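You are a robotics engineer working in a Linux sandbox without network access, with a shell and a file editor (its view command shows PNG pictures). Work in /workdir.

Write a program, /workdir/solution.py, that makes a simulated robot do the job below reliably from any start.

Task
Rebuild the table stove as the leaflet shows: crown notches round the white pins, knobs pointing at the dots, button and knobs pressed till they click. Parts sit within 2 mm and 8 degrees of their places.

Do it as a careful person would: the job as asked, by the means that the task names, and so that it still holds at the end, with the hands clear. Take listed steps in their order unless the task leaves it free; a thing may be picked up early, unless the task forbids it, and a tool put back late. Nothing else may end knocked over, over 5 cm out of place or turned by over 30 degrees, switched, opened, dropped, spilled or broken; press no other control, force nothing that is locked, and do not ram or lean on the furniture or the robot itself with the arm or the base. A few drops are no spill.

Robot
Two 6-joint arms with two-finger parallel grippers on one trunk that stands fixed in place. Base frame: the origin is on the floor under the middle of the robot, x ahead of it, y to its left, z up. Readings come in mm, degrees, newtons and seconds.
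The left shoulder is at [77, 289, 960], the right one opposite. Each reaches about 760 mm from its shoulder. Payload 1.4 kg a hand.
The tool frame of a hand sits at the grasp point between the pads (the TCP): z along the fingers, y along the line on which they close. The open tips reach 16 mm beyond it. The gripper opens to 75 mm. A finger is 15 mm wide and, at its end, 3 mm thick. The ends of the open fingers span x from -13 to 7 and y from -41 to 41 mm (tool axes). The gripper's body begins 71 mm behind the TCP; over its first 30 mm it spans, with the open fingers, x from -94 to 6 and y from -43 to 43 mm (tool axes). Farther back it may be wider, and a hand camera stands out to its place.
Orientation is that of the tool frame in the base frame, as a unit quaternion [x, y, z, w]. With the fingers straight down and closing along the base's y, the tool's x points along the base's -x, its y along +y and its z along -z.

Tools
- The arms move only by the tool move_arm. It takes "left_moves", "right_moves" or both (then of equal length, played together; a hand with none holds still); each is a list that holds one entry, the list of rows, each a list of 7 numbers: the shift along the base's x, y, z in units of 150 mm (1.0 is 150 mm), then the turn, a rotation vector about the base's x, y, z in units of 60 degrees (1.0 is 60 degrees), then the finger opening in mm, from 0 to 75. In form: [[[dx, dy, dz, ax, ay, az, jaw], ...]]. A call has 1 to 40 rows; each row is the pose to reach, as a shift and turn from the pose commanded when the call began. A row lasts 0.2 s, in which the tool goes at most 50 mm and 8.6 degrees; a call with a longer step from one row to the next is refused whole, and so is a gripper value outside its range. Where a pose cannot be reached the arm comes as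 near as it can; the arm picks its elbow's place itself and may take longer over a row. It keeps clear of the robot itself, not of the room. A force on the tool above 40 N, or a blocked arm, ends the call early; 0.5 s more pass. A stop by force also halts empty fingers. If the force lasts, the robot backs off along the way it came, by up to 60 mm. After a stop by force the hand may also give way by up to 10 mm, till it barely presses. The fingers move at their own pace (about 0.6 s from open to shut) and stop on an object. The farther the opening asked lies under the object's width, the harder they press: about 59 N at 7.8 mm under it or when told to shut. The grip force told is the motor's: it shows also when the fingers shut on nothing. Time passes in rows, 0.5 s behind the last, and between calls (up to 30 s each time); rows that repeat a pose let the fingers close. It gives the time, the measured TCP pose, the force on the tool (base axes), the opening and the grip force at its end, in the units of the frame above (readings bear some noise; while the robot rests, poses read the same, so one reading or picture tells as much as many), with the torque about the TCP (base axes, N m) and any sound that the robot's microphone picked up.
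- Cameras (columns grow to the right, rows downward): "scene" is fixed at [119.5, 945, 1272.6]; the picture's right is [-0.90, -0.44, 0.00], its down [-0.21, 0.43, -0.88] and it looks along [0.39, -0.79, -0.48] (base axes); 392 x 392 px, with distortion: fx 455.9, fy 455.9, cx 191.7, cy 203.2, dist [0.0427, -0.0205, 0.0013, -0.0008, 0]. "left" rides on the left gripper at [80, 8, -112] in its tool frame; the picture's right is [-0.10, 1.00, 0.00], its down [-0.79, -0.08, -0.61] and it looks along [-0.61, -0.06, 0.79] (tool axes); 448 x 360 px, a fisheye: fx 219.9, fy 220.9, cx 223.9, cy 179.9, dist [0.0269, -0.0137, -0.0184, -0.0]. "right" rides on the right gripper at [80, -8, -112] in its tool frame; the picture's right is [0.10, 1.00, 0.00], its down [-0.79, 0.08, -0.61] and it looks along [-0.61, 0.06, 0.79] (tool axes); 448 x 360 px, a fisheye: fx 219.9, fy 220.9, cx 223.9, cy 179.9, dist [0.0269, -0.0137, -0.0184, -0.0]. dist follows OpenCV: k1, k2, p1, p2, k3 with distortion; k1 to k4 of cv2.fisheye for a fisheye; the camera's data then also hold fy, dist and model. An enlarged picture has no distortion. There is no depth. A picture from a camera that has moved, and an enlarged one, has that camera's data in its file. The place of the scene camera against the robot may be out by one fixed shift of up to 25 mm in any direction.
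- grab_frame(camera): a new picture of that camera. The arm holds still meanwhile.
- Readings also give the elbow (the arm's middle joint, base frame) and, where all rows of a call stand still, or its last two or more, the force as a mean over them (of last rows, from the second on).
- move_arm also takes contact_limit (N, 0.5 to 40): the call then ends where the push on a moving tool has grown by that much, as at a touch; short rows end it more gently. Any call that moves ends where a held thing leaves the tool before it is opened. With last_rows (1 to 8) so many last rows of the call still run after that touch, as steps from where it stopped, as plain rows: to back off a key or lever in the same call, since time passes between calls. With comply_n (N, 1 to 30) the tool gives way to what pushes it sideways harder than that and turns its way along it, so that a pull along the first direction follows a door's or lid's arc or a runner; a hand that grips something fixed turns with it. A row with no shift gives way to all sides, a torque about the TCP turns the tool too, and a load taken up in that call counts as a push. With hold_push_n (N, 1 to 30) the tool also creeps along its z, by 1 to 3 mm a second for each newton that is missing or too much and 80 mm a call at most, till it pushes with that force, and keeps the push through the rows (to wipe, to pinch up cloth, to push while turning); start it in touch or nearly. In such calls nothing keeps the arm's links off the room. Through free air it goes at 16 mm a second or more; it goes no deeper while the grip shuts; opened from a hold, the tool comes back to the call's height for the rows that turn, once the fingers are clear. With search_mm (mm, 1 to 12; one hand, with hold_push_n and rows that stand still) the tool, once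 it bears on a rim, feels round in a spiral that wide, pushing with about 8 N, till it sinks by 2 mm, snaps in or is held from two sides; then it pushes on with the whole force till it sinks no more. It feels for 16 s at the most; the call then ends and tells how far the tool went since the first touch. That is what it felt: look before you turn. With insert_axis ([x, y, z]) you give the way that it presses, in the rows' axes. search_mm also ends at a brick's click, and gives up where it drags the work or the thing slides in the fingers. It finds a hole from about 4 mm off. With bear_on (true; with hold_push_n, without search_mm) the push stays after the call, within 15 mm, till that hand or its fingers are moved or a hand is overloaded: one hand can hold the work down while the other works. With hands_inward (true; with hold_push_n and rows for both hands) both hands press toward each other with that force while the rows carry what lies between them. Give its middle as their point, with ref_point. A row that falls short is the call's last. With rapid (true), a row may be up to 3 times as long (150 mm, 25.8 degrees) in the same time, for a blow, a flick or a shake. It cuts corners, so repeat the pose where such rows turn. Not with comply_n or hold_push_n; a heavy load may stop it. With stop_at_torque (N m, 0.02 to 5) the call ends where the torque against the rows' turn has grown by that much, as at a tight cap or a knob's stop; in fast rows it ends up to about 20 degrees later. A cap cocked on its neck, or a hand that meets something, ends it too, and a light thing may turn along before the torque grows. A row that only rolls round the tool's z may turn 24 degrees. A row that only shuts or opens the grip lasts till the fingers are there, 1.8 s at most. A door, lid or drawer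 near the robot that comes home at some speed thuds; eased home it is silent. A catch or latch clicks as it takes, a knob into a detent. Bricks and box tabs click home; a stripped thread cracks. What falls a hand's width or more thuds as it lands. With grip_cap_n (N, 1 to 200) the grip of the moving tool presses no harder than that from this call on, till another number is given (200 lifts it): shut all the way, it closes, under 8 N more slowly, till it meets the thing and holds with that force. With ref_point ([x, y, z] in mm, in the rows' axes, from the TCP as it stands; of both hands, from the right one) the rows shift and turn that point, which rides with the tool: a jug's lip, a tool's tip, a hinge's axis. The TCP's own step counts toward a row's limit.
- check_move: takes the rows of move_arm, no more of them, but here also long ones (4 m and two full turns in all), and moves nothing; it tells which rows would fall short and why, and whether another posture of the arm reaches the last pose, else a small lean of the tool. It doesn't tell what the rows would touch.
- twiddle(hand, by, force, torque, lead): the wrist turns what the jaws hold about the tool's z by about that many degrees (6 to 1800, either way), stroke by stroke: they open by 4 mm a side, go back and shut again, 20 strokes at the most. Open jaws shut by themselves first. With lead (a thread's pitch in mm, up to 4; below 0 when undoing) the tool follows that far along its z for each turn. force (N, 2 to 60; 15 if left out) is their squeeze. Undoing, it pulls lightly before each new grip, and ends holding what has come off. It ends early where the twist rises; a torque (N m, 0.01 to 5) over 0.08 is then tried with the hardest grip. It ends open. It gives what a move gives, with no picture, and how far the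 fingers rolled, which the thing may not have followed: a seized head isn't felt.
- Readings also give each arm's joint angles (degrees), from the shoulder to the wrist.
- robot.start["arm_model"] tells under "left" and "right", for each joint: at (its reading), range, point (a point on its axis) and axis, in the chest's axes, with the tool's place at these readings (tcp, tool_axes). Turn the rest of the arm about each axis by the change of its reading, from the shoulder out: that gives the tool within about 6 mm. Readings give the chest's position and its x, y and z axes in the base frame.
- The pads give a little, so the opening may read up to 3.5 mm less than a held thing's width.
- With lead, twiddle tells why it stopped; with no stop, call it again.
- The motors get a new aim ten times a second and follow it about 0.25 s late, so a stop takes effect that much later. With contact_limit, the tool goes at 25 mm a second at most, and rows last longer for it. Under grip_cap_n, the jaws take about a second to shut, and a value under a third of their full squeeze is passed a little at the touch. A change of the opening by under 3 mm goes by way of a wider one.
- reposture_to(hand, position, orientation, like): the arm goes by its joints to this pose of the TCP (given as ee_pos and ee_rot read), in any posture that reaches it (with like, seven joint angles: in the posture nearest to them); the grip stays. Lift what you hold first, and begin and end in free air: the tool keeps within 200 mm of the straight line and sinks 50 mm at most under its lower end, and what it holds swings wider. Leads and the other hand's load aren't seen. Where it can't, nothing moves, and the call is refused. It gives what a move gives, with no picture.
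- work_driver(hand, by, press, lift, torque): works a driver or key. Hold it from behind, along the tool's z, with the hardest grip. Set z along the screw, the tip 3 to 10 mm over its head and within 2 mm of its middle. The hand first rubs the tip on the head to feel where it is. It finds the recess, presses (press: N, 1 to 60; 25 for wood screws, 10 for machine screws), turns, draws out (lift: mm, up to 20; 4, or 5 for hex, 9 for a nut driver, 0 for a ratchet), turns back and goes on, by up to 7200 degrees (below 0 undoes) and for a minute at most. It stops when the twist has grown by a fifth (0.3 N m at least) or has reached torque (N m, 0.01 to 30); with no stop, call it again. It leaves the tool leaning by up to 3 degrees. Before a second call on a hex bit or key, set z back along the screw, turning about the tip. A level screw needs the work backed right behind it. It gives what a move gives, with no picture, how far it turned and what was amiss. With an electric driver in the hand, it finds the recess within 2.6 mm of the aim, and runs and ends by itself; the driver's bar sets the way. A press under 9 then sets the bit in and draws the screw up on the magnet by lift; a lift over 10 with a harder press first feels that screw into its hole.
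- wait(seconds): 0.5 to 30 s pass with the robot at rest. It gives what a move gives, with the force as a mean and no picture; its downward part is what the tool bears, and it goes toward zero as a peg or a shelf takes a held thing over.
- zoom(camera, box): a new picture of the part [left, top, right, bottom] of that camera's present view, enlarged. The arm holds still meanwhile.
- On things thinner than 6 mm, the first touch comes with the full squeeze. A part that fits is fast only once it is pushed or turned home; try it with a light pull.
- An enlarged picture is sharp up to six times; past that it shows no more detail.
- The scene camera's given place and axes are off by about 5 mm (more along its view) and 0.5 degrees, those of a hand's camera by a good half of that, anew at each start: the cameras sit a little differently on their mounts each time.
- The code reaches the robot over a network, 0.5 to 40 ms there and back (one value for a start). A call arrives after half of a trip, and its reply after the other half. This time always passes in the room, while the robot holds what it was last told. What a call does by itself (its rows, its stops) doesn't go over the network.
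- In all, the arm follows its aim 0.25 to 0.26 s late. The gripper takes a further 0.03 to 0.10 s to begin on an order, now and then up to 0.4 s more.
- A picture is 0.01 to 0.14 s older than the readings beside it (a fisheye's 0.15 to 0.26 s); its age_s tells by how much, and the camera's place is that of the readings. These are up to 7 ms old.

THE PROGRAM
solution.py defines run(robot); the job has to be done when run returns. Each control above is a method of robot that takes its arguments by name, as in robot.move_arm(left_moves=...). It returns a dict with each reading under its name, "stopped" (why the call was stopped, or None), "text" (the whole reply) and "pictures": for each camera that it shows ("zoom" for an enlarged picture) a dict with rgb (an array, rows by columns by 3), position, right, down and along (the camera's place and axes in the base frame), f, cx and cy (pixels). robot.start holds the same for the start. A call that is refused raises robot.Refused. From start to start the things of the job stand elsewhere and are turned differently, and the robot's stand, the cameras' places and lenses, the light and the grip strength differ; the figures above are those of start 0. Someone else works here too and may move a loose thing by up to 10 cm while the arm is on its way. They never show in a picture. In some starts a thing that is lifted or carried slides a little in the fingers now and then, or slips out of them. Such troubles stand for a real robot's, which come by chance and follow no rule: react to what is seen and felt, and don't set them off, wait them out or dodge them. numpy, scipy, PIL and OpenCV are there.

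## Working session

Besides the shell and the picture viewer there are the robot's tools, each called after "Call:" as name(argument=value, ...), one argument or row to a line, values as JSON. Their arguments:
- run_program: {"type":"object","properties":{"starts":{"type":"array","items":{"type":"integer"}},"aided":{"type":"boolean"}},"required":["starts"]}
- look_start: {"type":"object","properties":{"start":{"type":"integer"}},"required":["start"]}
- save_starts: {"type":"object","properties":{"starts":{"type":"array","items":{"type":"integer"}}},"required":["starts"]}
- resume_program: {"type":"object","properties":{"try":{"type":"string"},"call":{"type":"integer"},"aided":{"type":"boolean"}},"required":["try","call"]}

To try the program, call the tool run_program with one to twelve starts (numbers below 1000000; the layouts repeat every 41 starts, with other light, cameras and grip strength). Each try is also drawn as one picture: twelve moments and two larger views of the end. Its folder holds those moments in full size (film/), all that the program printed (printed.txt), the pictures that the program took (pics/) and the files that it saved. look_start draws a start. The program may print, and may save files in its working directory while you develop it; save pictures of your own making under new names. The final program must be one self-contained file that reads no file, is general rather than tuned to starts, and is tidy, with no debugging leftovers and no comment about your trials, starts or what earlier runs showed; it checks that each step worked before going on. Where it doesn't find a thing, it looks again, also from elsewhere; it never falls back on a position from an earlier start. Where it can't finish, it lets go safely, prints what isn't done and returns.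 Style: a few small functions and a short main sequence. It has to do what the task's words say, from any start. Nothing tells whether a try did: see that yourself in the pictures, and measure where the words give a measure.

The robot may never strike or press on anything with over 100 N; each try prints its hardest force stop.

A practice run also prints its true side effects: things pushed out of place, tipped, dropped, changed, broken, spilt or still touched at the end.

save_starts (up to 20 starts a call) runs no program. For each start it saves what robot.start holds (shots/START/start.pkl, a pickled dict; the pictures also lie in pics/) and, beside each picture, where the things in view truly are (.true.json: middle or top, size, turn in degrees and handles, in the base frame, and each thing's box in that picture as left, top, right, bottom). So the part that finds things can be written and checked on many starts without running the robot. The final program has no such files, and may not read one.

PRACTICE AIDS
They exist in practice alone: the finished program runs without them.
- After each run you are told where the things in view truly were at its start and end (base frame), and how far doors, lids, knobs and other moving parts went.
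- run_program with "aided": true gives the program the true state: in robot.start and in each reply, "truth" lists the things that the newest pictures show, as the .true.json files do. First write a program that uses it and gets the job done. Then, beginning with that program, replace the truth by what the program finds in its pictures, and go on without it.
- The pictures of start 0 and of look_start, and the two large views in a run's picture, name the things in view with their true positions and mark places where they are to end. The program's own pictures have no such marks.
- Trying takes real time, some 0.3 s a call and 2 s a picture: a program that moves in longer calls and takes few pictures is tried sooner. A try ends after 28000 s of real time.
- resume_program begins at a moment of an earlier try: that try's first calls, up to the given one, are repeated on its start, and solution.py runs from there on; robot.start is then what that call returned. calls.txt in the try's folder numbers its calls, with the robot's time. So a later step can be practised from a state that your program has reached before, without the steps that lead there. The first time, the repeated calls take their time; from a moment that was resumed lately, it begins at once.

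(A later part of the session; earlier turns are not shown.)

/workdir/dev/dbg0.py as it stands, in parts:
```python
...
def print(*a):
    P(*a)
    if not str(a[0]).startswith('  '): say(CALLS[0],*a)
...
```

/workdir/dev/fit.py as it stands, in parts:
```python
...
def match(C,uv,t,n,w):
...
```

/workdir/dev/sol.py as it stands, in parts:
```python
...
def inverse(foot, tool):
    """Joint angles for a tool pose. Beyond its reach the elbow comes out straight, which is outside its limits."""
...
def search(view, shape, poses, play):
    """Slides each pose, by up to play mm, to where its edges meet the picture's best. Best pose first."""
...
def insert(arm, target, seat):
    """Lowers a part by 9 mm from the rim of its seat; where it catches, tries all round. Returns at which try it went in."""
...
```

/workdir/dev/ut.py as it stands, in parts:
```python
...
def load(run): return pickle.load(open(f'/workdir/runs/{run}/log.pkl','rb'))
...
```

```bash
cd /workdir && grep -n "press" runs/029_start150/all.txt | tail -4 | cut -c1-200; grep -h "heard" runs/029_start150/all.txt | tail -5 | cut -c1-250; echo -----; awk '$1>=400 && $1<=440' runs/029_start112/all.txt | cut -c1-220; echo ----; awk '$1>=312 && $1<=372' runs/029_start5/all.txt | cut -c1-200
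```

```text
160: 540  984   press True calls 1 [-0.5  0.2 -1.4] F [-0.7 -0.1 -0.4]
174: 587 1055   press True calls 2 [-2.1  1.  -1.3] F [-0.5  1.1  1.4]
193: 628 1108   press True calls 2 [0.8 1.3 1.2] F [-1.2 -2.2  0.1]
228: 732 1287   press True calls 2 [-1.  -0.4 -1.4] F [-3.  -0.2 -0.6]
 586 1054   move r {} [4.36 0.3 ] z 826.1 F [-1.2  2.6  6. ] heard: snap
 627 1108   move r {} [4.4  0.34] z 824.6 F [-0.3  2.1  7. ] heard: snap
 628 1108   move r {} [2.53 0.28] z 826.4 F [-1.2 -2.2  0.1] heard: pop
 731 1286   move l {} [3.71 0.82] z 824.7 F [-1.8  1.8 10.2] heard: snap
-----
 400  767   v132 measure_loose 0.63 [ -8.1 -17.8   0.   10.1  -3.6   1. ]
 400  767 LEG stop large cap right cost 6.3 tilt 20 off 0 [ 351. -179.  746.] -> [400. -20. 748.]
 402  772   v134 measure_loose 0.62 [-9.3  1.5  0.  -0.4 -0.6 -1.6]
 402  772 LEG seat large cap left cost 7.5 tilt 42 off 5 [ 352. -178.  745.] -> [486. 153. 831.]
 405  784   v136 measure_loose 0.81 [10.9  0.  -0.  -7.4  2.3  3.9]
 405  784 LEG seat large cap left cost 4.3 tilt 30 off 0 [ 356. -182.  751.] -> [486. 153. 831.]
 407  787   v138 measure_loose 0.73 [ 0.7  7.   0.  -0.9  0.8  1. ]
 407  787 LEG seat large cap left cost 3.6 tilt 30 off 0 [ 357. -183.  753.] -> [486. 153. 831.]
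 409  790   v140 measure_loose 0.51 [5.8 1.1 0.  0.8 1.  2.7]
 412  794   v141 measure_loose 0.49 [-0.4 10.5 -0.  -0.8 -1.6 -2.4]
 414  798   lower short 1.5 [ 0.6 -0.9] F [-0.1  0.8 -0.4]
 415  800   move l {'contact_limit': 16} [11.    0.93] z 777.3 F [ 0. -1.  4.] stopped in row 6 (left hand): the force on the tool changed by as much as was asked; the commanded pose now lies on the row's line, as far al
 416  801   move l {'contact_limit': 16} [11.71  1.29] z 777.2 F [-0.3  0.2  2.3] stopped in row 4 (left hand): the force on the tool changed by as much as was asked; the commanded pose now lies on the row's line, as far
 416  801   lower short 9.9 [-1.1  5.6] F [-0.3  0.2  2.3]
 418  803 Trying again: the fingers missed the large cap
 422  812 v142 [ 352. -184.  740.] large cap 0.90 [ 353. -178.  742.] tilt 25;
 422  812 LEG seat large cap left cost 8.9 tilt 34 off 5 [ 353. -178.  742.] -> [486. 153. 831.]
 425  822   v144 measure_loose 0.97 [ 7.1 -3.2  0.  -4.   5.3  8.7]
 425  822 LEG seat large cap left cost 4.2 tilt 30 off 0 [ 354. -184.  751.] -> [486. 153. 831.]
 427  825   v146 measure_loose 0.96 [ 0.1 -0.7 -0.  -0.9 -0.9  0.5]
 430  829   v147 measure_loose 0.96 [-0.4  0.   0.   0.5 -0.  -0.6]
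 433  834   lower short 1.6 [-2.4  0.4] F [0.1 1.4 6.7]
 435  837   gap 50.8 off [-0.8  0.5  0.  -1.2 -1.6 -1.4]
 437  840   v148 measure_held 0.94 [ 0.1  0.1 -0.   0.7  2.5 -0.1]
 438  840   v149 stove 0.80 [ 0.9 -0.9 -0.4  0.2  2.   0.6]
----
 313  578   v106 measure_loose 0.86 [-10.2  -8.8   0.   -0.2  -4.1   0.1]
 313  578 LEG seat large cap left cost 62.5 tilt 7 off 5 [212. 142. 741.] -> [402. 330. 831.]
 315  581   v108 measure_loose 0.80 [-0.1 -0.   0.   0.4  0.4 -0.2]
 322  592   move l {'contact_limit': 16} [3.49 0.73] z 765.9 F [-0.1  0.  -0.9] stopped in row 8 (left hand): the force on the tool changed by as much as was asked; the commanded pose now lies on the 
 324  594   lower short 2.0 [-1.1  0.9] F [-1.6 -0.5  7.7]
 326  597 Trying again: the fingers missed the large cap
 328  602 v109 [212. 143. 740.] large cap 0.74 [212. 142. 740.] tilt 0;
 328  602 LEG seat large cap left cost 68.4 tilt 5 off 5 [212. 142. 740.] -> [402. 330. 831.]
 330  607   v111 measure_loose 0.85 [-0.2  0.5 -0.  -0.7  0.7  0.3]
 336  617   move l {'contact_limit': 16} [6.85 1.23] z 766.5 F [ 1.  -0.4  0.4] stopped in row 7 (left hand): the force on the tool changed by as much as was asked; the commanded pose now lies on the 
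 337  618   move l {'contact_limit': 16} [4.71 1.  ] z 765.5 F [-1.  -0.3  0.4] stopped in row 3 (left hand): the force on the tool changed by as much as was asked; the commanded pose now lies on the 
 338  620   lower short 2.2 [-2.9  2.4] F [-4.3  1.5 15. ]
 340  622 Trying again: the fingers missed the large cap
 342  627 v112 [211. 142. 740.] large cap 0.74 [212. 142. 740.] tilt 0;
 342  627 LEG seat large cap left cost 74.9 tilt 7 off 5 [212. 142. 740.] -> [402. 330. 831.]
 344  632   v114 measure_loose 0.83 [-0.2  0.6 -0.  -1.   0.6  0.5]
 352  645   lower short 1.9 [-0.4  0.6] F [-2.9  0.2 11.1]
 354  647 Trying again: the fingers missed the large cap
 356  652 v115 [212. 143. 740.] large cap 0.76 [213. 142. 740.] tilt 0;
 356  652 LEG seat large cap left cost 80.2 tilt 7 off 5 [213. 142. 740.] -> [402. 330. 831.]
 358  658   v117 measure_loose 0.85 [-0.2  0.5 -0.  -1.2  0.3  0.3]
 364  668   lower short 1.7 [-0.   0.3] F [-2.3 -0.1  8.6]
 366  671   gap 50.7 off [-0.3 -0.2 -0.2  0.9 -1.  -1.1]
 368  675   v118 measure_held 0.76 [ 0.3  0.2 -0.  -2.7  0.6  0.1]
 369  675   v119 stove 0.71 [ 0.5 -0.  -0.1 -0.2 -0.4 -0.3]
 372  678   v120 measure_held 0.77 [ 0.1  0.4 -0.  -0.1  0.  -0.1]
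```

```bash
cd /workdir && grep -H "pop" runs/*/all.txt | cut -c1-200 | head -30; echo; awk '$1>=610 && $1<=640' runs/029_start150/all.txt | cut -c1-220; ls runs/029_start150
```

```text
runs/017_start19/all.txt: 658 1008   move l {} [1.63 0.39] z 874.8 F [ 5.2  2.  -1. ] heard: pop
runs/017_start26/all.txt: 504  806   move l {} [0.99 0.19] z 878.0 F [-1.7 -1.  -0.1] heard: pop
runs/018_start27/all.txt: 462  800   move r {} [0.22 0.35] z 853.2 F [0.6 2.5 0.5] heard: pop
runs/018_start3/all.txt: 604 1064   move l {} [1.4  0.19] z 878.8 F [ 0.2 -0.6 -1.4] heard: pop
runs/023_start10/all.txt: 739 1337   move r {} [0.82 0.44] z 828.0 F [-1.4 -0.2  0.1] heard: pop
runs/023_start12/all.txt: 645 1186   move l {} [2.37 0.24] z 824.0 F [1.9 0.4 3.3] heard: pop | stops so far: 1, the hardest at 42 N
runs/024_start13/all.txt: 799 1284   move r {} [2.45 0.38] z 823.8 F [-2.3 -2.   0.6] heard: pop
runs/026_start23/all.txt: 580 1020   move l {} [1.31 0.22] z 825.7 F [-2.5  1.  -0.7] heard: pop
runs/026_start29/all.txt: 643 1156   move l {} [0.82 0.34] z 877.9 F [ 0.3 -0.1 -1.1] heard: pop
runs/027_start43/all.txt: 559  984   move l {} [0.64 0.29] z 825.3 F [-0.9  1.   0.7] heard: pop
runs/027_start57/all.txt: 563  930   move r {} [1.44 0.49] z 826.7 F [-1.5 -0.4  1.4] heard: pop
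runs/027_start59/all.txt: 672 1148   move l {} [0.95 0.23] z 822.6 F [ 1.4 -0.1 -0.6] heard: pop
runs/028_start45/all.txt: 623 1039   move r {} [1.15 0.63] z 823.3 F [-2.1 -1.3  0. ] heard: pop
runs/029_start135/all.txt: 683 1108   move r {} [1.32 0.56] z 826.1 F [-1.7 -0.5 -0.4] heard: pop
runs/029_start150/all.txt: 628 1108   move r {} [2.53 0.28] z 826.4 F [-1.2 -2.2  0.1] heard: pop

 611 1090   v211 measure_held 0.85 [-0.  0. -0.  0.  0. -0.]
 612 1090   v212 stove 0.56 [ 0.1 -0.2  0.  -0.2 -0.3 -0.2]
 616 1094   v213 measure_held 0.84 [-0.1  0.   0.   0.  -0.  -0. ]
 617 1094   v214 stove 0.58 [ 0.1 -0.4  0.2 -1.4  1.   0.5]
 621 1099   v215 measure_held 0.85 [ 0.1 -0.  -0.   0.   0.  -0. ]
 622 1099   v216 stove 0.56 [ 0.1 -0.3  0.2 -1.6  0.5  0.1]
 626 1106   insert 1 calls 1 [0.5 0.8 4.3] F [0.5 0.6 1.2]
 627 1108   move r {} [4.4  0.34] z 824.6 F [-0.3  2.1  7. ] heard: snap
 628 1108   move r {} [2.53 0.28] z 826.4 F [-1.2 -2.2  0.1] heard: pop
 628 1108   press True calls 2 [0.8 1.3 1.2] F [-1.2 -2.2  0.1]
 631 1112   v217 misplacement 0.67 [-0.5  0.2  0.   0.4 -0.7  0.6]
 632 1112   v218 stove 0.57 [ 0.4 -0.1  0.1 -0.5  0.5  0.1]
 632 1112   seated? button [0.02 0.   0.74 0.11 0.48]
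 632 1112 LEG turn knob right cost 46.8 tilt 135 off 0 [390. -20. 750.] -> [ 316. -271.  757.]
 634 1120   v220 measure_loose 0.57 [-0.  -0.4  0.   1.3 -4.  -0.9]
 637 1124   v221 measure_loose 0.65 [-0.1  0.1  0.  -0.3  0.  -0.6]
all.txt
calls.txt
film
film.png
log.pkl
moves.pkl
pics
printed.txt
solution.py
```

```bash
cd /workdir && awk '$1>=545 && $1<=578' runs/029_start83/all.txt | cut -c1-240
```

```text
 545  980   v169 measure_loose 0.77 [ 1.1  0.6 -0.4 -3.9  3.   5. ]
 548  984   v170 measure_loose 0.77 [ 0.   0.1  0.3 -1.2 -0.7  0.9]
 553  992   gap 27.0 off [-0.4 -0.1  0.2  0.4 -0.  -0. ]
 556 1000   v171 measure_held 0.71 [ 0.1  0.4 -0.   0.8  0.1 -1.4]
 557 1000   v172 stove 0.56 [ 0.1  1.   0.1 -3.3  2.9 -0.7]
 561 1005   v173 measure_held 0.73 [ 0.   0.  -0.   0.  -0.   0.2]
 562 1005   v174 stove 0.56 [ 0.2  0.7  0.1 -4.4  3.2 -0.9]
 571 1018   insert 2 calls 6 [1.7 1.6 6.4] F [-10.6  -8.2  19.8]
 573 1021   move l {} [12.6  4. ] z 825.5 F [-9.8 -8.1 21.5] 
 574 1023   move l {} [18.58  5.83] z 823.0 F [-9.8 -7.1 25.2] 
 575 1024   move l {} [24.55  7.87] z 819.9 F [-12.7 -10.7  29.4] 
 576 1025   press False calls 5 [4.7 4.2 2.3] F [ 1.5  1.1 -0.8]
 578 1027   v175 measure_held 0.15 [-0.  -0.   0.  -3.2 -2.4 -2.9]
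 578 1027   v175 measure_held 0.63 [-0.  -0.  -0.4 -0.  -0.   0. ]
```

```bash
cd /workdir && for r in 023_start10 023_start12 024_start13 026_start23 026_start29 027_start43 027_start57 027_start59 028_start45 029_start135; do echo "== $r"; grep -n -B4 -A5 "heard: pop" runs/$r/all.txt | cut -c1-170 | grep -v "measure_\| stove 0"; done
```

```text
== 023_start10
253- 737 1335   insert True calls 1 [ 0.  -0.2  2.5] F [-0.4  0.1  0.1]
254- 738 1336   move r {} [3.28 0.43] z 827.2 F [0.7 1.  7.1] heard: snap
255: 739 1337   move r {} [0.82 0.44] z 828.0 F [-1.4 -0.2  0.1] heard: pop
256- 739 1337   press True calls 2 [ 0.   0.1 -0.3] F [-1.4 -0.2  0.1]
257- 742 1340   v220 misplacement 0.77 [-0.2  0.   1.7  1.  -0.6 -0.3]
259- 743 1340   seated? knob [0.04 0.26 0.19 0.1  0.38]
260- 743 1340 LEG turn button right cost 29.3 tilt 140 off 0 [ 335. -383.  758.] -> [ 342. -128.  759.]
== 023_start12
220- 643 1183   insert True calls 1 [0.8 0.1 2.1] F [-1.1 -0.5 -0.3]
221- 644 1185   move l {} [4.09 0.23] z 823.1 F [-0.4 -0.7 10.9] heard: snap | stops so far: 1, the hardest at 42 N
222: 645 1186   move l {} [2.37 0.24] z 824.0 F [1.9 0.4 3.3] heard: pop | stops so far: 1, the hardest at 42 N
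223- 645 1186   press True calls 2 [-0.2  0.3  0. ] F [1.9 0.4 3.3]
224- 648 1189   v198 misplacement 0.78 [ 0.2  0.6  0.3  0.4 -0.8  1. ]
226- 649 1189   seated? knob [0.02 0.04 0.25 0.14 0.38]
227- 649 1189 LEG turn button right cost 16.4 tilt 55 off 0 [ 295. -410.  747.] -> [ 380. -161.  749.]
== 024_start13
274- 796 1280   insert True calls 5 [ 0.  -0.3  6.4] F [-1.5 -3.9  5.6]
275- 797 1282   move r {} [12.74  1.79] z 830.3 F [-0.9 -7.4 12. ] 
276- 798 1283   move r {} [9.73 1.43] z 822.2 F [ 0.2 -6.   9.2] heard: snap
277: 799 1284   move r {} [2.45 0.38] z 823.8 F [-2.3 -2.   0.6] heard: pop
278- 799 1284   press True calls 3 [ 0.5 -1.3 -1.6] F [-2.3 -2.   0.6]
279- 800 1285   move r {} [1.8  0.33] z 823.3 F [ 0.6 -0.2 -0.7] heard: snap
280- 802 1287   v166 misplacement 0.86 [-0.   0.5  0.4  0.3  0.4  1.9]
282- 803 1287   seated? knob [0.06 0.15 0.18 0.02 0.35]
== 026_start23
200- 577 1017   insert 1 calls 1 [0.5 0.  0.8] F [-1.9  0.6  0.3]
201- 578 1019   move l {} [5.74 0.09] z 826.3 F [ 1.3 -0.2  6.4] heard: snap
202- 579 1020   press True calls 2 [ 0.8 -0.3 -0.8] F [-1.5  2.2  0.8]
203: 580 1020   move l {} [1.31 0.22] z 825.7 F [-2.5  1.  -0.7] heard: pop
204- 582 1022   v178 misplacement 0.77 [ 0.  -0.4 -0.5  0.5 -0.6  1.2]
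206- 583 1022   seated? knob [0.07 0.17 0.08 0.06 0.38]
207- 583 1022 REVIEW
208- 587 1034   v181 misplacement 0.77 [ 0.5 -0.4 -0.9  0.3  1.2 -0.9]
== 026_start29
225- 630 1135   reviewed [ 0.  0.  0. -0.  0.  0.]
226- 630 1135 LEG seat button left cost 0.2 tilt 5 off 0 [381. 228. 798.] -> [381. 228. 803.]
229: 643 1156   move l {} [0.82 0.34] z 877.9 F [ 0.3 -0.1 -1.1] heard: pop
230- 643 1156   gap 16.9 off [-0.1  0.1 -0.1 -0.4 -0.   0.2]
== 027_start43
193- 557  982   insert 1 calls 1 [ 0.3 -0.6  2.2] F [ 0.4 -0.7  0.5]
194- 558  983   move l {} [4.15 0.64] z 824.8 F [-4.1 -1.6  7. ] heard: snap
195: 559  984   move l {} [0.64 0.29] z 825.3 F [-0.9  1.   0.7] heard: pop
196- 559  984   press True calls 2 [ 0.9 -0.2 -0.6] F [-0.9  1.   0.7]
197- 560  985   move l {} [0.81 0.29] z 824.6 F [ 0.6 -0.9  0.1] heard: snap
198- 562  987   v172 misplacement 0.78 [-0.1  0.   0.1 -1.  -0.4  0.4]
200- 563  987   seated? knob [0.04 0.05 0.02 0.03 0.32]
== 027_start57
182- 561  928   insert 1 calls 1 [ 2.  -4.1  4. ] F [0.4 0.5 0.3]
183- 562  929   move r {} [3.44 0.52] z 825.1 F [-1.2 -2.2  2.3] heard: snap
184: 563  930   move r {} [1.44 0.49] z 826.7 F [-1.5 -0.4  1.4] heard: pop
185- 563  930   press True calls 2 [ 2.6 -3.4  0.6] F [-1.5 -0.4  1.4]
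186- 566  934   v178 misplacement 0.81 [ 0.1  0.1  0.3 -1.8  2.6  0.8]
188- 567  934   seated? knob [0.08 0.02 0.09 0.18 0.28]
189- 567  934 LEG seat button right cost 3.2 tilt 25 off 0 [ 336. -353.  740.] -> [391. 116. 803.]
== 027_start59
232- 669 1145   insert 1 calls 1 [-0.5 -0.8  2.2] F [-0.5  1.2 -0.4]
233- 670 1146   move l {} [4.85 0.42] z 823.6 F [-2.1  0.1  6.4] heard: snap
234- 671 1147   press True calls 2 [-0.3  0.6 -1. ] F [-0.9  0.7  1.3]
235: 672 1148   move l {} [0.95 0.23] z 822.6 F [ 1.4 -0.1 -0.6] heard: pop
236- 674 1150   v209 misplacement 0.71 [ 0.1  0.1  1.4 -0.4  0.5  0.2]
238- 675 1150   seated? knob [0.01 0.22 0.3  0.16 0.42]
239- 675 1150 REVIEW
240- 679 1163   v212 misplacement 0.68 [ 0.4 -0.3  1.5  0.1  0.5 -2.4]
== 028_start45
227- 621 1037   insert 1 calls 1 [-0.2 -0.6  2.6] F [-1.1  0.2  0.2]
228- 622 1038   move r {} [2.98 0.63] z 822.0 F [-1.6 -1.9  5. ] heard: snap
229: 623 1039   move r {} [1.15 0.63] z 823.3 F [-2.1 -1.3  0. ] heard: pop
230- 623 1039   press True calls 2 [-0.8 -0.3 -1.1] F [-2.1 -1.3  0. ]
231- 626 1042   v200 misplacement 0.85 [-0.4 -0.3  0.4  1.4  0.3  0.4]
233- 627 1042   seated? knob [0.07 0.04 0.27 0.2  0.21]
234- 627 1042 REVIEW
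== 029_start135
242- 681 1105   insert 1 calls 1 [0.5 0.2 3.5] F [-0.6 -0.8  0.3]
243- 682 1107   move r {} [3.02 0.49] z 825.3 F [1.5 2.3 8. ] heard: snap
244: 683 1108   move r {} [1.32 0.56] z 826.1 F [-1.7 -0.5 -0.4] heard: pop
245- 683 1108   press True calls 2 [-0.1  0.4 -0.8] F [-1.7 -0.5 -0.4]
246- 686 1111   v219 misplacement 0.66 [-0.1  0.1 -0.1 -0.1  0.6  0.3]
248- 687 1111   seated? knob [0.04 0.07 0.15 0.16 0.48]
249- 687 1111 REVIEW
```

```bash
cd /workdir && head -5 runs/029_start150/calls.txt; sed -n 625,634p runs/029_start150/calls.txt | cut -c1-400; cat runs/029_start150/printed.txt
```

```text
1 2.6 s move_arm
2 7.1 s move_arm
3 7.2 s zoom
4 15.6 s move_arm
5 20.0 s move_arm
625 1104.0 s move_arm
626 1106.0 s move_arm
627 1107.5 s move_arm
628 1108.5 s move_arm
629 1109.6 s move_arm
630 1111.5 s move_arm
631 1111.5 s zoom
632 1111.8 s zoom
633 1120.0 s move_arm
634 1120.0 s zoom
764 The stove is rebuilt.
764 END calls 764 pics 242 real 2345 cpu 253
```

```bash
cd /workdir && cat runs/0*/all.txt | grep -o "heard: [a-z, ]*" | sort | uniq -c; awk '$1>=536 && $1<=546' runs/029_start83/all.txt | cut -c1-200; python - <<'E'
import pickle,sys,numpy as np
sys.path.insert(0,'dev')
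from sol import *
np.set_printoptions(precision=1,suppress=True,linewidth=200)
M=pickle.load(open('runs/029_start83/moves.pkl','rb'))
foot=np.array([60,300,960.])
for m in M:
    if 548<=m['call']<=596:
        print(m['call'],m['side'][0],'/'.join(m['stack'][-4:-1]),'cmd',m['cmd'][:3,3],'read',m['reading'][:3,3],'tool',m['tool'][:3,3],'J',inverse(foot,m['reading']),'F',m['F'],m['gap'],str(m['stopped'])[:20])
E
```

```text
     14 heard: pop
      1 heard: pop 
    218 heard: snap
      5 heard: snap 
      2 heard: thud, thud 
 536  965   insert 1 calls 1 [ 0.5 -0.9  2.2] F [-0.6 -0.7  1.1]
 537  966   move l {} [3.62 0.36] z 824.2 F [-1.3 -2.9 10.4] heard: snap
 538  967   press True calls 2 [-0.1 -1.2 -2. ] F [-1.4 -0.6  1.6]
 541  970   v166 misplacement 0.64 [-0.2 -0.5  0.  -0.1 -1.2  0.6]
 542  970   v167 stove 0.55 [-0.1  0.8 -0.2 -1.9  0.9  0.3]
 542  970   seated? button [0.05 0.   0.12 0.19 0.51]
 542  970 LEG seat knob left cost 2.2 tilt 25 off 0 [ 264. -157.  748.] -> [334. 268. 803.]
 545  980   v169 measure_loose 0.77 [ 1.1  0.6 -0.4 -3.9  3.   5. ]
549 l move/approach/lower cmd [ 270.9 -162.3  799.6] read [ 270.6 -163.1  799.5] tool [ 274.9 -154.7  798.1] J [ -53.3   54.8   74.1   44.6  -24.3 -102.6] F [0.  1.2 0. ] 38.4 None
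550 l move/approach/lower cmd [ 271.1 -161.4  798.2] read [ 270.6 -162.2  797.5] tool [ 274.8 -153.8  796.1] J [ -53.5   54.9   74.1   44.9  -23.7 -103.2] F [ 0.7 -0.2  0.3] 38.4 None
551 l move/pick/lower cmd [ 271.6 -161.7  777.8] read [ 271.8 -162.3  777.6] tool [ 275.7 -153.6  776.1] J [ -53.4   57.    75.1   41.3  -23.7 -103. ] F [-1.1  1.5  1. ] 38.4 None
552 l advance/move/pick cmd [ 271.6 -161.7  777.8] read [ 271.5 -162.5  777.2] tool [ 275.4 -153.7  775.7] J [ -53.3   57.    75.3   40.9  -24.1 -102.7] F [ 1.  -0.5  0.5] 27.0 None
553 l advance/move/pick cmd [ 270.9 -160.9  832.6] read [ 270.6 -160.8  830.1] tool [ 275.1 -152.9  828.9] J [ -53.2   51.3   73.3   48.9  -24.2 -102.5] F [ 0.5 -0.3 -0.5] 27.0 None
554 l advance/move/carry cmd [323.8  80.7 878.1] read [323.   79.1 876.5] tool [325.1  86.6 872.9] J [-42.2  15.4 110.5  39.2   2.9   6.4] F [-1.   1.5  0.4] 27.0 None
555 l advance/move/carry cmd [330.6 259.5 867.4] read [329.7 258.7 866.8] tool [327.6 261.4 859. ] J [-32.8  -0.9 142.6  30.6  25.7  98.6] F [-1.3 -1.4  0.9] 27.0 None
558 l fit_part/aim/settle cmd [329.1 261.  847.6] read [328.6 259.7 847.8] tool [325.5 263.1 840. ] J [-32.8   2.9 144.2  26.   25.8  98.2] F [-0.5 -0.1  1.4] 27.0 None
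559 l fit_part/aim/settle cmd [328.3 262.9 846.9] read [328.3 261.4 846.5] tool [325.  264.7 838.7] J [-32.5   2.9 144.6  25.5  25.8  98.4] F [0.5 0.  1.5] 27.0 None
560 l fit_part/aim/settle cmd [327.9 263.  847.6] read [327.6 261.7 847. ] tool [324.4 265.  839.2] J [-32.5   2.7 144.7  25.6  25.8  98.4] F [ 0.9 -0.9  0.4] 27.0 None
563 l fit_part/aim/settle cmd [327.3 262.1 847.3] read [326.7 261.7 846.2] tool [323.4 265.1 838.3] J [-32.7   2.5 145.3  24.9  25.9  98.7] F [ 0.9  0.  -0.9] 27.0 None
564 l fit_part/aim/settle cmd [327.2 262.2 847.9] read [326.  261.7 846.6] tool [322.8 265.1 838.7] J [-32.8   2.  145.8  24.5  26.   98.6] F [ 0.7 -0.3  0. ] 27.0 None
565 l fit_part/aim/settle cmd [327.8 262.3 848.1] read [327.4 261.6 847.8] tool [324.2 264.9 839.9] J [-32.6   2.2 145.2  25.   25.9  98.2] F [ 1.2 -0.6  0.4] 27.0 None
566 l move/fit_part/insert cmd [327.7 262.  834.2] read [327.8 262.6 839.6] tool [324.1 266.5 831.7] J [-33.2   4.8 145.9  22.4  27.6  98. ] F [-8.8 -8.8 19.3] 27.0 None
567 l advance/move/fit_part cmd [327.8 262.3 848.1] read [327.4 262.3 847.6] tool [324.2 265.7 839.7] J [-32.8   2.7 145.   25.3  26.5  98.2] F [ 0.4 -0.6 -1.8] 27.0 None
568 l fit_part/insert/settle cmd [328.7 261.8 846.3] read [327.9 261.  845.6] tool [324.6 264.3 837.7] J [-32.5   2.7 145.1  24.8  25.5  98.8] F [ 0.8 -0.3 -0.3] 27.0 None
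569 l fit_part/insert/settle cmd [329.1 262.6 846.6] read [328.3 261.2 846. ] tool [325.  264.5 838.1] J [-32.5   2.7 145.1  24.7  25.7  98.9] F [ 0.8 -0.6 -0.8] 27.0 None
570 l fit_part/insert/settle cmd [329.2 263.2 846.4] read [329.1 261.5 845.7] tool [325.8 264.9 837.8] J [-32.4   3.1 144.8  24.8  25.8  98.5] F [-0.3  1.1  0.5] 27.0 None
571 l move/fit_part/insert cmd [329.1 263.  834.6] read [328.7 262.9 839.3] tool [325.  266.7 831.4] J [-33.    4.8 146.   22.   27.4  98.2] F [-10.6  -8.2  19.8] 27.0 None
572 l advance/move/fit_part cmd [329.1 263.  827.6] read [331.  265.5 835.6] tool [327.  269.6 827.5] J [-33.    6.2 146.8  19.4  29.   98.3] F [-8.9 -7.4 18. ] 27.0 None
573 l advance/move/fit_part cmd [329.1 263.  822.6] read [333.  267.8 833.6] tool [328.8 272.1 825.5] J [-32.9   7.3 147.1  17.6  30.2  98.3] F [-9.8 -8.1 21.5] 27.0 None
574 l advance/move/fit_part cmd [329.1 263.  815.6] read [335.8 270.6 831.2] tool [331.4 275.2 823. ] J [-32.9   8.8 147.6  15.3  32.   98.3] F [-9.8 -7.1 25.2] 27.0 None
575 l advance/move/fit_part cmd [329.1 263.  807.6] read [337.3 273.6 828.2] tool [332.6 278.6 819.9] J [-33.1  10.6 148.2  12.8  34.1  98.2] F [-12.7 -10.7  29.4] 27.0 None
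576 l advance/move/fit_part cmd [329.1 263.  831.6] read [332.  265.4 835.4] tool [328.  269.4 827.3] J [-32.4   5.7 147.   18.8  28.1  98.6] F [ 1.5  1.1 -0.8] 27.0 None
577 l advance/move/fit_part cmd [322.6 260.1 863.9] read [322.2 259.8 863.1] tool [319.8 262.4 855.5] J [-32.6  -1.5 143.1  31.9  24.   98.4] F [ 1.3  0.1 -1. ] 27.0 None
580 l fit_part/aim/settle cmd [324.4 251.5 856.8] read [322.8 251.2 858.8] tool [322.2 261.4 854.2] J [-49.9  29.9 143.5  18.   67.9  71.7] F [-8.2 -3.3  9.5] 27.0 None
581 l fit_part/aim/settle cmd [325.4 252.6 854.2] read [323.1 251.9 858.4] tool [322.5 262.1 853.8] J [-49.7  30.  143.6  17.5  67.9  71.8] F [-12.   -3.8  12.9] 27.0 None
582 l fit_part/aim/settle cmd [326.1 253.  852. ] read [323.  252.3 858.3] tool [322.3 262.5 853.7] J [-49.7  30.  143.6  17.6  67.9  71.8] F [-14.9  -6.2  16.7] 27.0 None
585 l fit_part/aim/settle cmd [324.4 257.5 828.6] read [320.9 253.3 860.6] tool [320.4 263.6 856.3] J [-50.1  30.8 143.6  18.4  69.5  69.9] F [-4.6 -2.2  3.6] 27.0 stopped in row 3 (le
586 l move/fit_part/aim cmd [320.9 253.3 860.6] read [320.9 253.3 860.5] tool [320.3 263.6 856.2] J [-50.1  30.9 143.6  18.4  69.5  69.9] F [-4.2 -1.9  3.9] 27.0 None
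587 l advance/move/put_back cmd [319.7 254.7 891.6] read [321.  254.4 889.4] tool [321.6 263.3 884.1] J [-49.9  22.8 144.2  24.6  69.4  70.8] F [ 0.2 -0.5 -0.6] 27.0 None
588 l move/put_back/carry cmd [306.6 -25.6 888.9] read [309.1 -26.6 887.4] tool [313.  -17.9 882.6] J [-47.6  19.5 105.1  30.   -6.6 -23.6] F [ 0.5 -0.4  0.1] 27.0 None
589 l move/put_back/carry cmd [ 270.2 -159.3  812.3] read [ 273.2 -161.1  815.6] tool [ 280.9 -154.   816.7] J [-45.6  66.8  73.2  35.3 -66.5 -95.8] F [ 1.3 -0.3  5. ] 27.0 None
591 l put_back/set_down/settle cmd [ 267.7 -157.9  771.6] read [ 273.9 -161.3  817.5] tool [ 283.  -154.4  818.9] J [-45.4  71.7  70.   35.  -76.3 -96.4] F [ 1.5  8.9 30.2] 27.0 None
592 l advance/move/let_go cmd [ 267.7 -157.9  771.6] read [ 275.3 -163.   819.6] tool [ 284.4 -156.   820.9] J [-45.4  71.4  70.4  33.2 -76.7 -97.8] F [ 3.4  3.4 29.7] 38.2 None
593 l advance/move/let_go cmd [ 267.9 -158.1  796.5] read [ 271.9 -164.3  822.5] tool [ 280.5 -157.3  823.6] J [-45.8  68.7  72.3  33.2 -72.8 -97.3] F [ 3.2 -2.7 12.4] 37.7 None
594 l find_stove_again/close_up/go_over cmd [ 462.    47.8 1024.5] read [ 463.    46.6 1022.3] tool [ 462.9   50.4 1019.8] J [-16.1  26.1  78.4  53.3 -35.1 -88.8] F [ 3.3 -0.4  0.4] 38.1 None
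595 l find_stove_again/close_up/go_over cmd [463.4 261.4 933.2] read [464.8 260.9 931.3] tool [460.1 259.4 930.5] J [  5.7  29.5  81.5  68.1 -12.6 -83.9] F [ 0.3 -0.7 -0.3] 38.1 None
```

View /workdir/runs/029_start83/film.png

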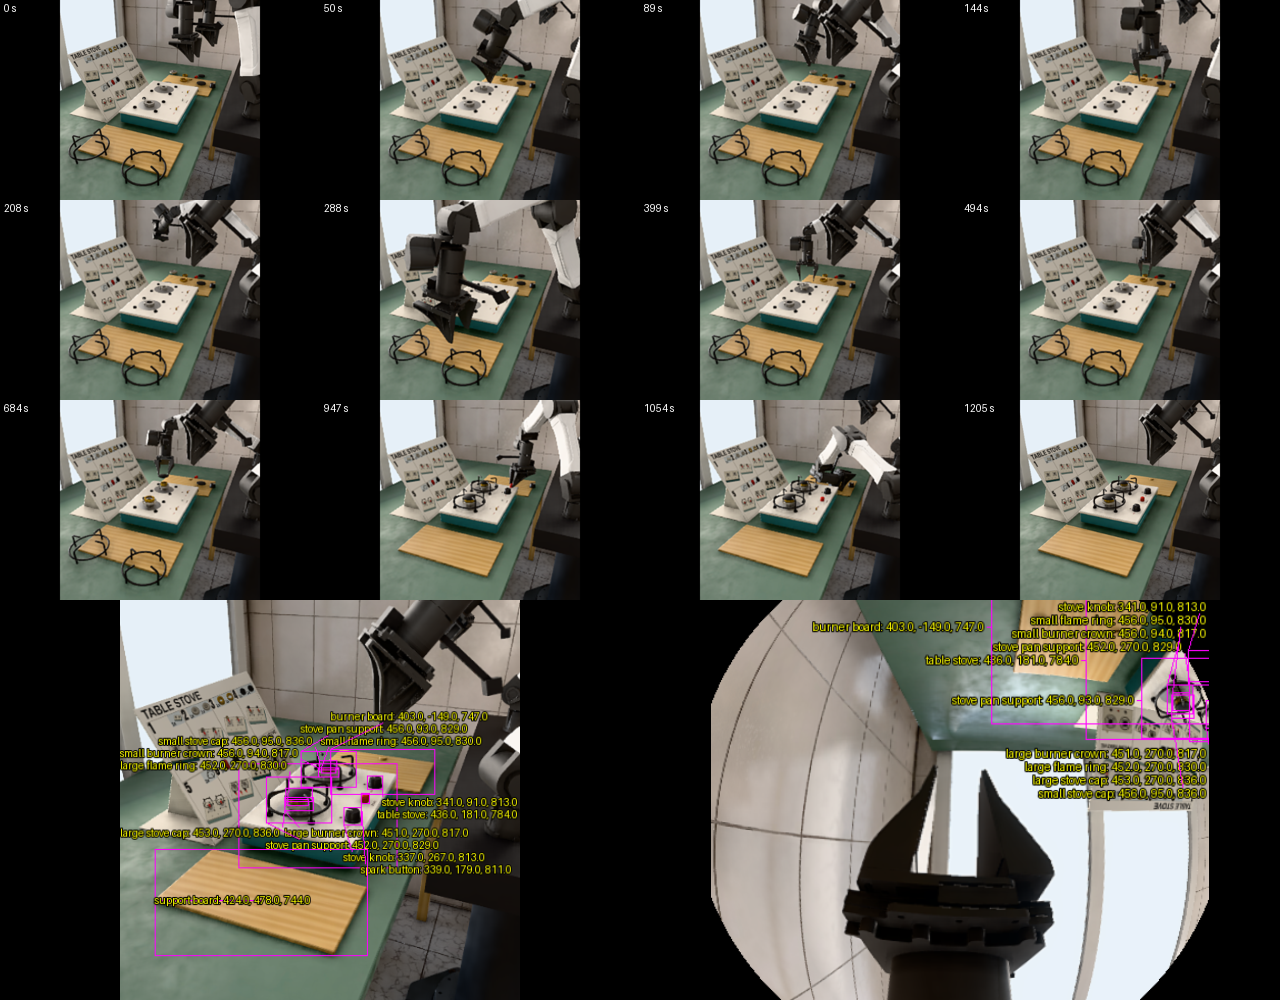

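```bash
cd /workdir && cat > dev/t74.py <<'E'
import pickle,sys,glob,re,numpy as np
np.set_printoptions(precision=1,suppress=True,linewidth=200)
rows=[]
for d in sorted(glob.glob('runs/02[6-9]_start*')):
    try: M=pickle.load(open(d+'/moves.pkl','rb'))
    except Exception: continue
    L=open(d+'/all.txt').read().split('\n')
    heard={int(l.split()[0]):re.search('heard: (\w+)',l).group(1) for l in L if 'heard:' in l}
    kind=None; legs=[]
    for l in L:
        if ' LEG ' in l: kind=l.split()[4]
        m=re.match(r'\s*(\d+)\s+\d+\s+insert (\w+) calls (\d+) \[(.*?)\] F \[(.*?)\]',l)
        if m and kind in('knob','button'):
            c=int(m.group(1)); off=np.array(m.group(4).split(),float); F=np.array(m.group(5).split(),float)
            by={x['call']:x for x in M}
            if m.group(2)=='None': continue
            tz=by[c]['tool'][2,3]-off[2]
            seq=[by[k] for k in range(c+1,c+8) if k in by]
            # presses till let_go
            out=[]
            for x in seq:
                out.append((x['call'],x['tool'][2,3]-tz,x['F'][2],heard.get(x['call'],'')))
                if x['gap']>by[c]['gap']+3: break
            # earlier failed pecks
            pecks=[(x['tool'][2,3]-tz,x['F'][2]) for x in M if c-int(m.group(3))<x['call']<c and x['stack'][-2]=='insert']
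            rows.append((d[5:],kind,m.group(2),off,F,out,pecks))
print(len(rows))
h=np.array([r[3][2] for r in rows]); f=np.array([r[4][2] for r in rows])
print('high',np.histogram(h,np.arange(-2,8))[0]); print('F',np.histogram(f,[-10,-2,0,2,4,6,10,15,30])[0])
for r in rows:
    if r[3][2]>4.2 or r[6] or len(r[5])>3: print(r[0],r[1],r[2],r[3],r[4],[(round(z,1),F,s) for c,z,F,s in r[5]],'pecks',[(round(a,1),b) for a,b in r[6]][:5])
pop=[r for r in rows if any(o[3]=='pop' for o in r[5])]; ok=[r for r in rows if r not in pop] if False else [r for r in rows if not any(o[3]=='pop' for o in r[5])]
for name,S in(('pop',pop),('ok',ok)):
    a=np.array([(r[3][2],r[5][-3][1],r[5][-3][2],r[5][-2][1]-r[5][-3][1],r[5][-2][2],r[5][-1][1]-r[5][-2][1]) for r in S if len(r[5])>=3])
    print(name,len(a)); print(np.percentile(a,[5,25,50,75,95],axis=0))
E
python dev/t74.py
```

```text
140
high [ 0  0 17 42 46 16  8  2  9]
F [  0  17 114   3   2   2   0   2]
026_start13 knob 14 [-0.1 -1.6  6.5] [-2.6 -3.9  4.6] [(np.float64(-1.8), np.float64(6.9), 'snap'), (np.float64(-1.1), np.float64(1.1), ''), (np.float64(-1.4), np.float64(0.3), '')] pecks [(np.float64(8.4), np.float64(5.8)), (np.float64(8.5), np.float64(5.3)), (np.float64(9.0), np.float64(4.3)), (np.float64(8.6), np.float64(5.7)), (np.float64(8.6), np.float64(4.6))]
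026_start20 knob 5 [-1.6 -0.4  3.8] [0.1 2.4 1.3] [(np.float64(-1.0), np.float64(6.5), 'snap'), (np.float64(-0.1), np.float64(3.1), ''), (np.float64(-0.4), np.float64(-0.1), '')] pecks [(np.float64(8.6), np.float64(12.8)), (np.float64(9.2), np.float64(9.9)), (np.float64(8.9), np.float64(7.0)), (np.float64(9.2), np.float64(9.4))]
026_start20 button 5 [-1.  -0.6  6.6] [-1.  -0.4  1.6] [(np.float64(5.0), np.float64(4.9), ''), (np.float64(-3.2), np.float64(6.2), 'snap'), (np.float64(-1.5), np.float64(-0.6), ''), (np.float64(-1.6), np.float64(0.0), '')] pecks [(np.float64(7.4), np.float64(3.3)), (np.float64(7.8), np.float64(2.9)), (np.float64(7.5), np.float64(1.5)), (np.float64(7.9), np.float64(2.8))]
026_start21 knob 6 [ 1.5 -2.4  2.5] [-1.1 -1.1  0.3] [(np.float64(-1.4), np.float64(7.3), 'snap'), (np.float64(-0.8), np.float64(0.3), ''), (np.float64(-1.8), np.float64(1.4), '')] pecks [(np.float64(8.4), np.float64(9.0)), (np.float64(8.3), np.float64(11.2)), (np.float64(7.9), np.float64(13.1)), (np.float64(8.3), np.float64(10.6)), (np.float64(8.4), np.float64(10.3))]
026_start21 button 6 [ 1.6 -2.5  4.7] [-0.3  0.2  1.2] [(np.float64(-1.7), np.float64(7.4), 'snap'), (np.float64(-1.0), np.float64(3.1), ''), (np.float64(-2.4), np.float64(1.3), '')] pecks [(np.float64(8.5), np.float64(5.2)), (np.float64(7.7), np.float64(4.4)), (np.float64(8.5), np.float64(7.8)), (np.float64(8.4), np.float64(9.6)), (np.float64(8.2), np.float64(8.7))]
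026_start24 button 1 [0.4 0.2 6.3] [-2.8 -1.   5.1] [(np.float64(-2.1), np.float64(5.9), 'snap'), (np.float64(-1.0), np.float64(0.7), ''), (np.float64(-1.6), np.float64(-0.6), '')] pecks []
026_start25 button 1 [-0.4 -0.9  4.3] [-0.1  0.   1.5] [(np.float64(-2.7), np.float64(4.5), 'snap'), (np.float64(-2.1), np.float64(0.9), ''), (np.float64(-2.7), np.float64(0.2), '')] pecks []
026_start25 knob 12 [-2.4 -1.2  6.1] [-0.8 -0.5  0.5] [(np.float64(-1.6), np.float64(3.4), 'snap'), (np.float64(-0.6), np.float64(0.1), ''), (np.float64(-0.9), np.float64(-0.6), '')] pecks [(np.float64(8.3), np.float64(5.3)), (np.float64(8.2), np.float64(4.8)), (np.float64(7.9), np.float64(7.4)), (np.float64(7.3), np.float64(4.0)), (np.float64(7.6), np.float64(5.2))]
026_start28 knob 2 [ 0.3 -0.4  2.2] [-0.5 -0.9  1.4] [(np.float64(-2.1), np.float64(12.1), 'snap'), (np.float64(-1.3), np.float64(4.5), ''), (np.float64(-0.9), np.float64(0.7), '')] pecks [(np.float64(7.9), np.float64(17.5))]
026_start7 knob 5 [-2.1 -0.4  2.5] [ 0.5 -0.1  1.3] [(np.float64(-0.1), np.float64(6.0), 'snap'), (np.float64(0.4), np.float64(1.3), ''), (np.float64(-0.9), np.float64(-0.6), '')] pecks [(np.float64(8.0), np.float64(8.1)), (np.float64(9.4), np.float64(9.6)), (np.float64(9.5), np.float64(11.3)), (np.float64(7.9), np.float64(10.4))]
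027_start57 button 1 [ 1.2 -2.1  6.7] [ 0.1 -0.3  1. ] [(np.float64(0.0), np.float64(5.6), 'snap'), (np.float64(1.0), np.float64(-1.0), ''), (np.float64(0.2), np.float64(-0.3), '')] pecks []
027_start67 knob 6 [ 0.3 -1.1  3.5] [0.3 0.2 0.5] [(np.float64(-1.0), np.float64(8.4), 'snap'), (np.float64(-0.0), np.float64(1.0), ''), (np.float64(-1.6), np.float64(0.0), '')] pecks [(np.float64(7.6), np.float64(6.3)), (np.float64(8.3), np.float64(9.4)), (np.float64(7.0), np.float64(9.1)), (np.float64(8.2), np.float64(13.6)), (np.float64(8.3), np.float64(13.3))]
028_start109 knob 11 [-3.3  1.3  1.6] [-1.7 -0.3  0.3] [(np.float64(-0.8), np.float64(6.2), 'snap'), (np.float64(-0.1), np.float64(1.7), ''), (np.float64(-1.1), np.float64(0.2), '')] pecks [(np.float64(8.0), np.float64(8.7)), (np.float64(8.3), np.float64(12.4)), (np.float64(8.5), np.float64(10.3)), (np.float64(8.5), np.float64(8.1)), (np.float64(8.0), np.float64(6.7))]
028_start58 button 1 [0.8 1.5 4.4] [-0.4  0.1  0. ] [(np.float64(0.2), np.float64(5.7), 'snap'), (np.float64(1.0), np.float64(1.4), ''), (np.float64(0.9), np.float64(0.4), '')] pecks []
028_start67 knob 1 [0.1 0.1 5.6] [-0.2 -0.3  0.2] [(np.float64(-0.9), np.float64(6.5), 'snap'), (np.float64(-0.4), np.float64(1.3), ''), (np.float64(-0.2), np.float64(0.0), '')] pecks []
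028_start71 knob 4 [-1.2 -0.   0.1] [2.  1.7 0.4] [(np.float64(-0.6), np.float64(6.2), ''), (np.float64(-2.7), np.float64(0.7), '')] pecks [(np.float64(7.8), np.float64(5.9)), (np.float64(8.0), np.float64(5.8)), (np.float64(8.1), np.float64(7.2))]
028_start71 knob 3 [0.  2.4 5.4] [-0.4 -0.1  0.6] [(np.float64(-0.4), np.float64(6.0), 'snap'), (np.float64(0.2), np.float64(-0.7), ''), (np.float64(-0.5), np.float64(0.6), '')] pecks [(np.float64(8.3), np.float64(9.0)), (np.float64(7.9), np.float64(10.2))]
028_start82 knob 4 [-1.6 -0.1  3.7] [-1.2 -0.3  0.2] [(np.float64(-1.5), np.float64(3.1), 'snap'), (np.float64(-1.0), np.float64(-0.2), ''), (np.float64(-0.1), np.float64(0.2), '')] pecks [(np.float64(7.4), np.float64(2.7)), (np.float64(8.2), np.float64(6.6)), (np.float64(7.9), np.float64(6.6))]
029_start103 button 1 [-0.9 -0.6  6.5] [-2.9  0.4  7. ] [(np.float64(-1.4), np.float64(6.9), 'snap'), (np.float64(-0.9), np.float64(2.1), ''), (np.float64(-1.5), np.float64(0.8), '')] pecks []
029_start112 knob 1 [-0.5  0.2  6.3] [-2.3  0.6  7.3] [(np.float64(-1.8), np.float64(8.0), 'snap'), (np.float64(-1.3), np.float64(2.3), ''), (np.float64(-2.3), np.float64(0.7), '')] pecks []
029_start128 knob 1 [0.5 0.7 6.6] [-3.  -2.8 15.3] [(np.float64(-1.9), np.float64(13.7), 'snap'), (np.float64(-1.4), np.float64(3.4), ''), (np.float64(-1.5), np.float64(-0.7), '')] pecks []
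029_start140 button 6 [ 1.2 -3.4  1.5] [-0.3  0.7  0.1] [(np.float64(-1.2), np.float64(6.0), 'snap'), (np.float64(0.0), np.float64(2.9), ''), (np.float64(-1.1), np.float64(0.6), '')] pecks [(np.float64(8.5), np.float64(5.9)), (np.float64(9.0), np.float64(5.2)), (np.float64(8.6), np.float64(5.8)), (np.float64(9.2), np.float64(6.2)), (np.float64(8.7), np.float64(4.9))]
029_start150 knob 4 [-1.9  0.7  4.5] [-1.1 -0.2  1.2] [(np.float64(-1.9), np.float64(6.0), 'snap'), (np.float64(-1.3), np.float64(1.4), ''), (np.float64(-1.3), np.float64(-1.0), '')] pecks [(np.float64(7.7), np.float64(7.1)), (np.float64(7.5), np.float64(7.7)), (np.float64(7.6), np.float64(8.8))]
029_start150 button 1 [0.5 0.8 4.3] [0.5 0.6 1.2] [(np.float64(-0.5), np.float64(7.0), 'snap'), (np.float64(1.3), np.float64(0.1), 'pop'), (np.float64(1.2), np.float64(-0.3), '')] pecks []
029_start83 knob 2 [1.7 1.6 6.4] [-10.6  -8.2  19.8] [(np.float64(2.6), np.float64(18.0), ''), (np.float64(0.5), np.float64(21.5), ''), (np.float64(-2.0), np.float64(25.2), ''), (np.float64(-5.0), np.float64(29.4), ''), (np.float64(2.3), np.float64(-0.8), ''), (np.float64(30.5), np.float64(-1.0), '')] pecks [(np.float64(6.7), np.float64(19.3))]
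029_start99 knob 1 [1.2 0.8 4.5] [0.5 0.6 0.7] [(np.float64(-0.3), np.float64(9.7), 'snap'), (np.float64(0.4), np.float64(2.1), ''), (np.float64(-0.7), np.float64(-0.4), '')] pecks []
pop 7
[[ 1.2 -2.2  3.1  0.5 -0.3 -1.5]
 [ 2.2 -1.7  5.7  0.7  0.1 -0.9]
 [ 2.6 -1.4  6.4  0.8  0.7 -0.5]
 [ 3.8 -1.1  7.   1.5  1.1  0.2]
 [ 4.2 -0.7  7.7  1.7  1.4  0.8]]
ok 132
[[ 0.7 -2.4  4.5  0.5 -0.7 -1.6]
 [ 1.5 -1.9  6.4  0.6  0.7 -1. ]
 [ 2.1 -1.5  8.4  0.8  1.9 -0.4]
 [ 2.9 -1.2 12.2  0.9  3.4  0. ]
 [ 6.3 -0.3 19.3  1.2  6.7  0.6]]/workdir/dev/t74.py:8: SyntaxWarning: invalid escape sequence '\w'
  heard={int(l.split()[0]):re.search('heard: (\w+)',l).group(1) for l in L if 'heard:' in l}
```

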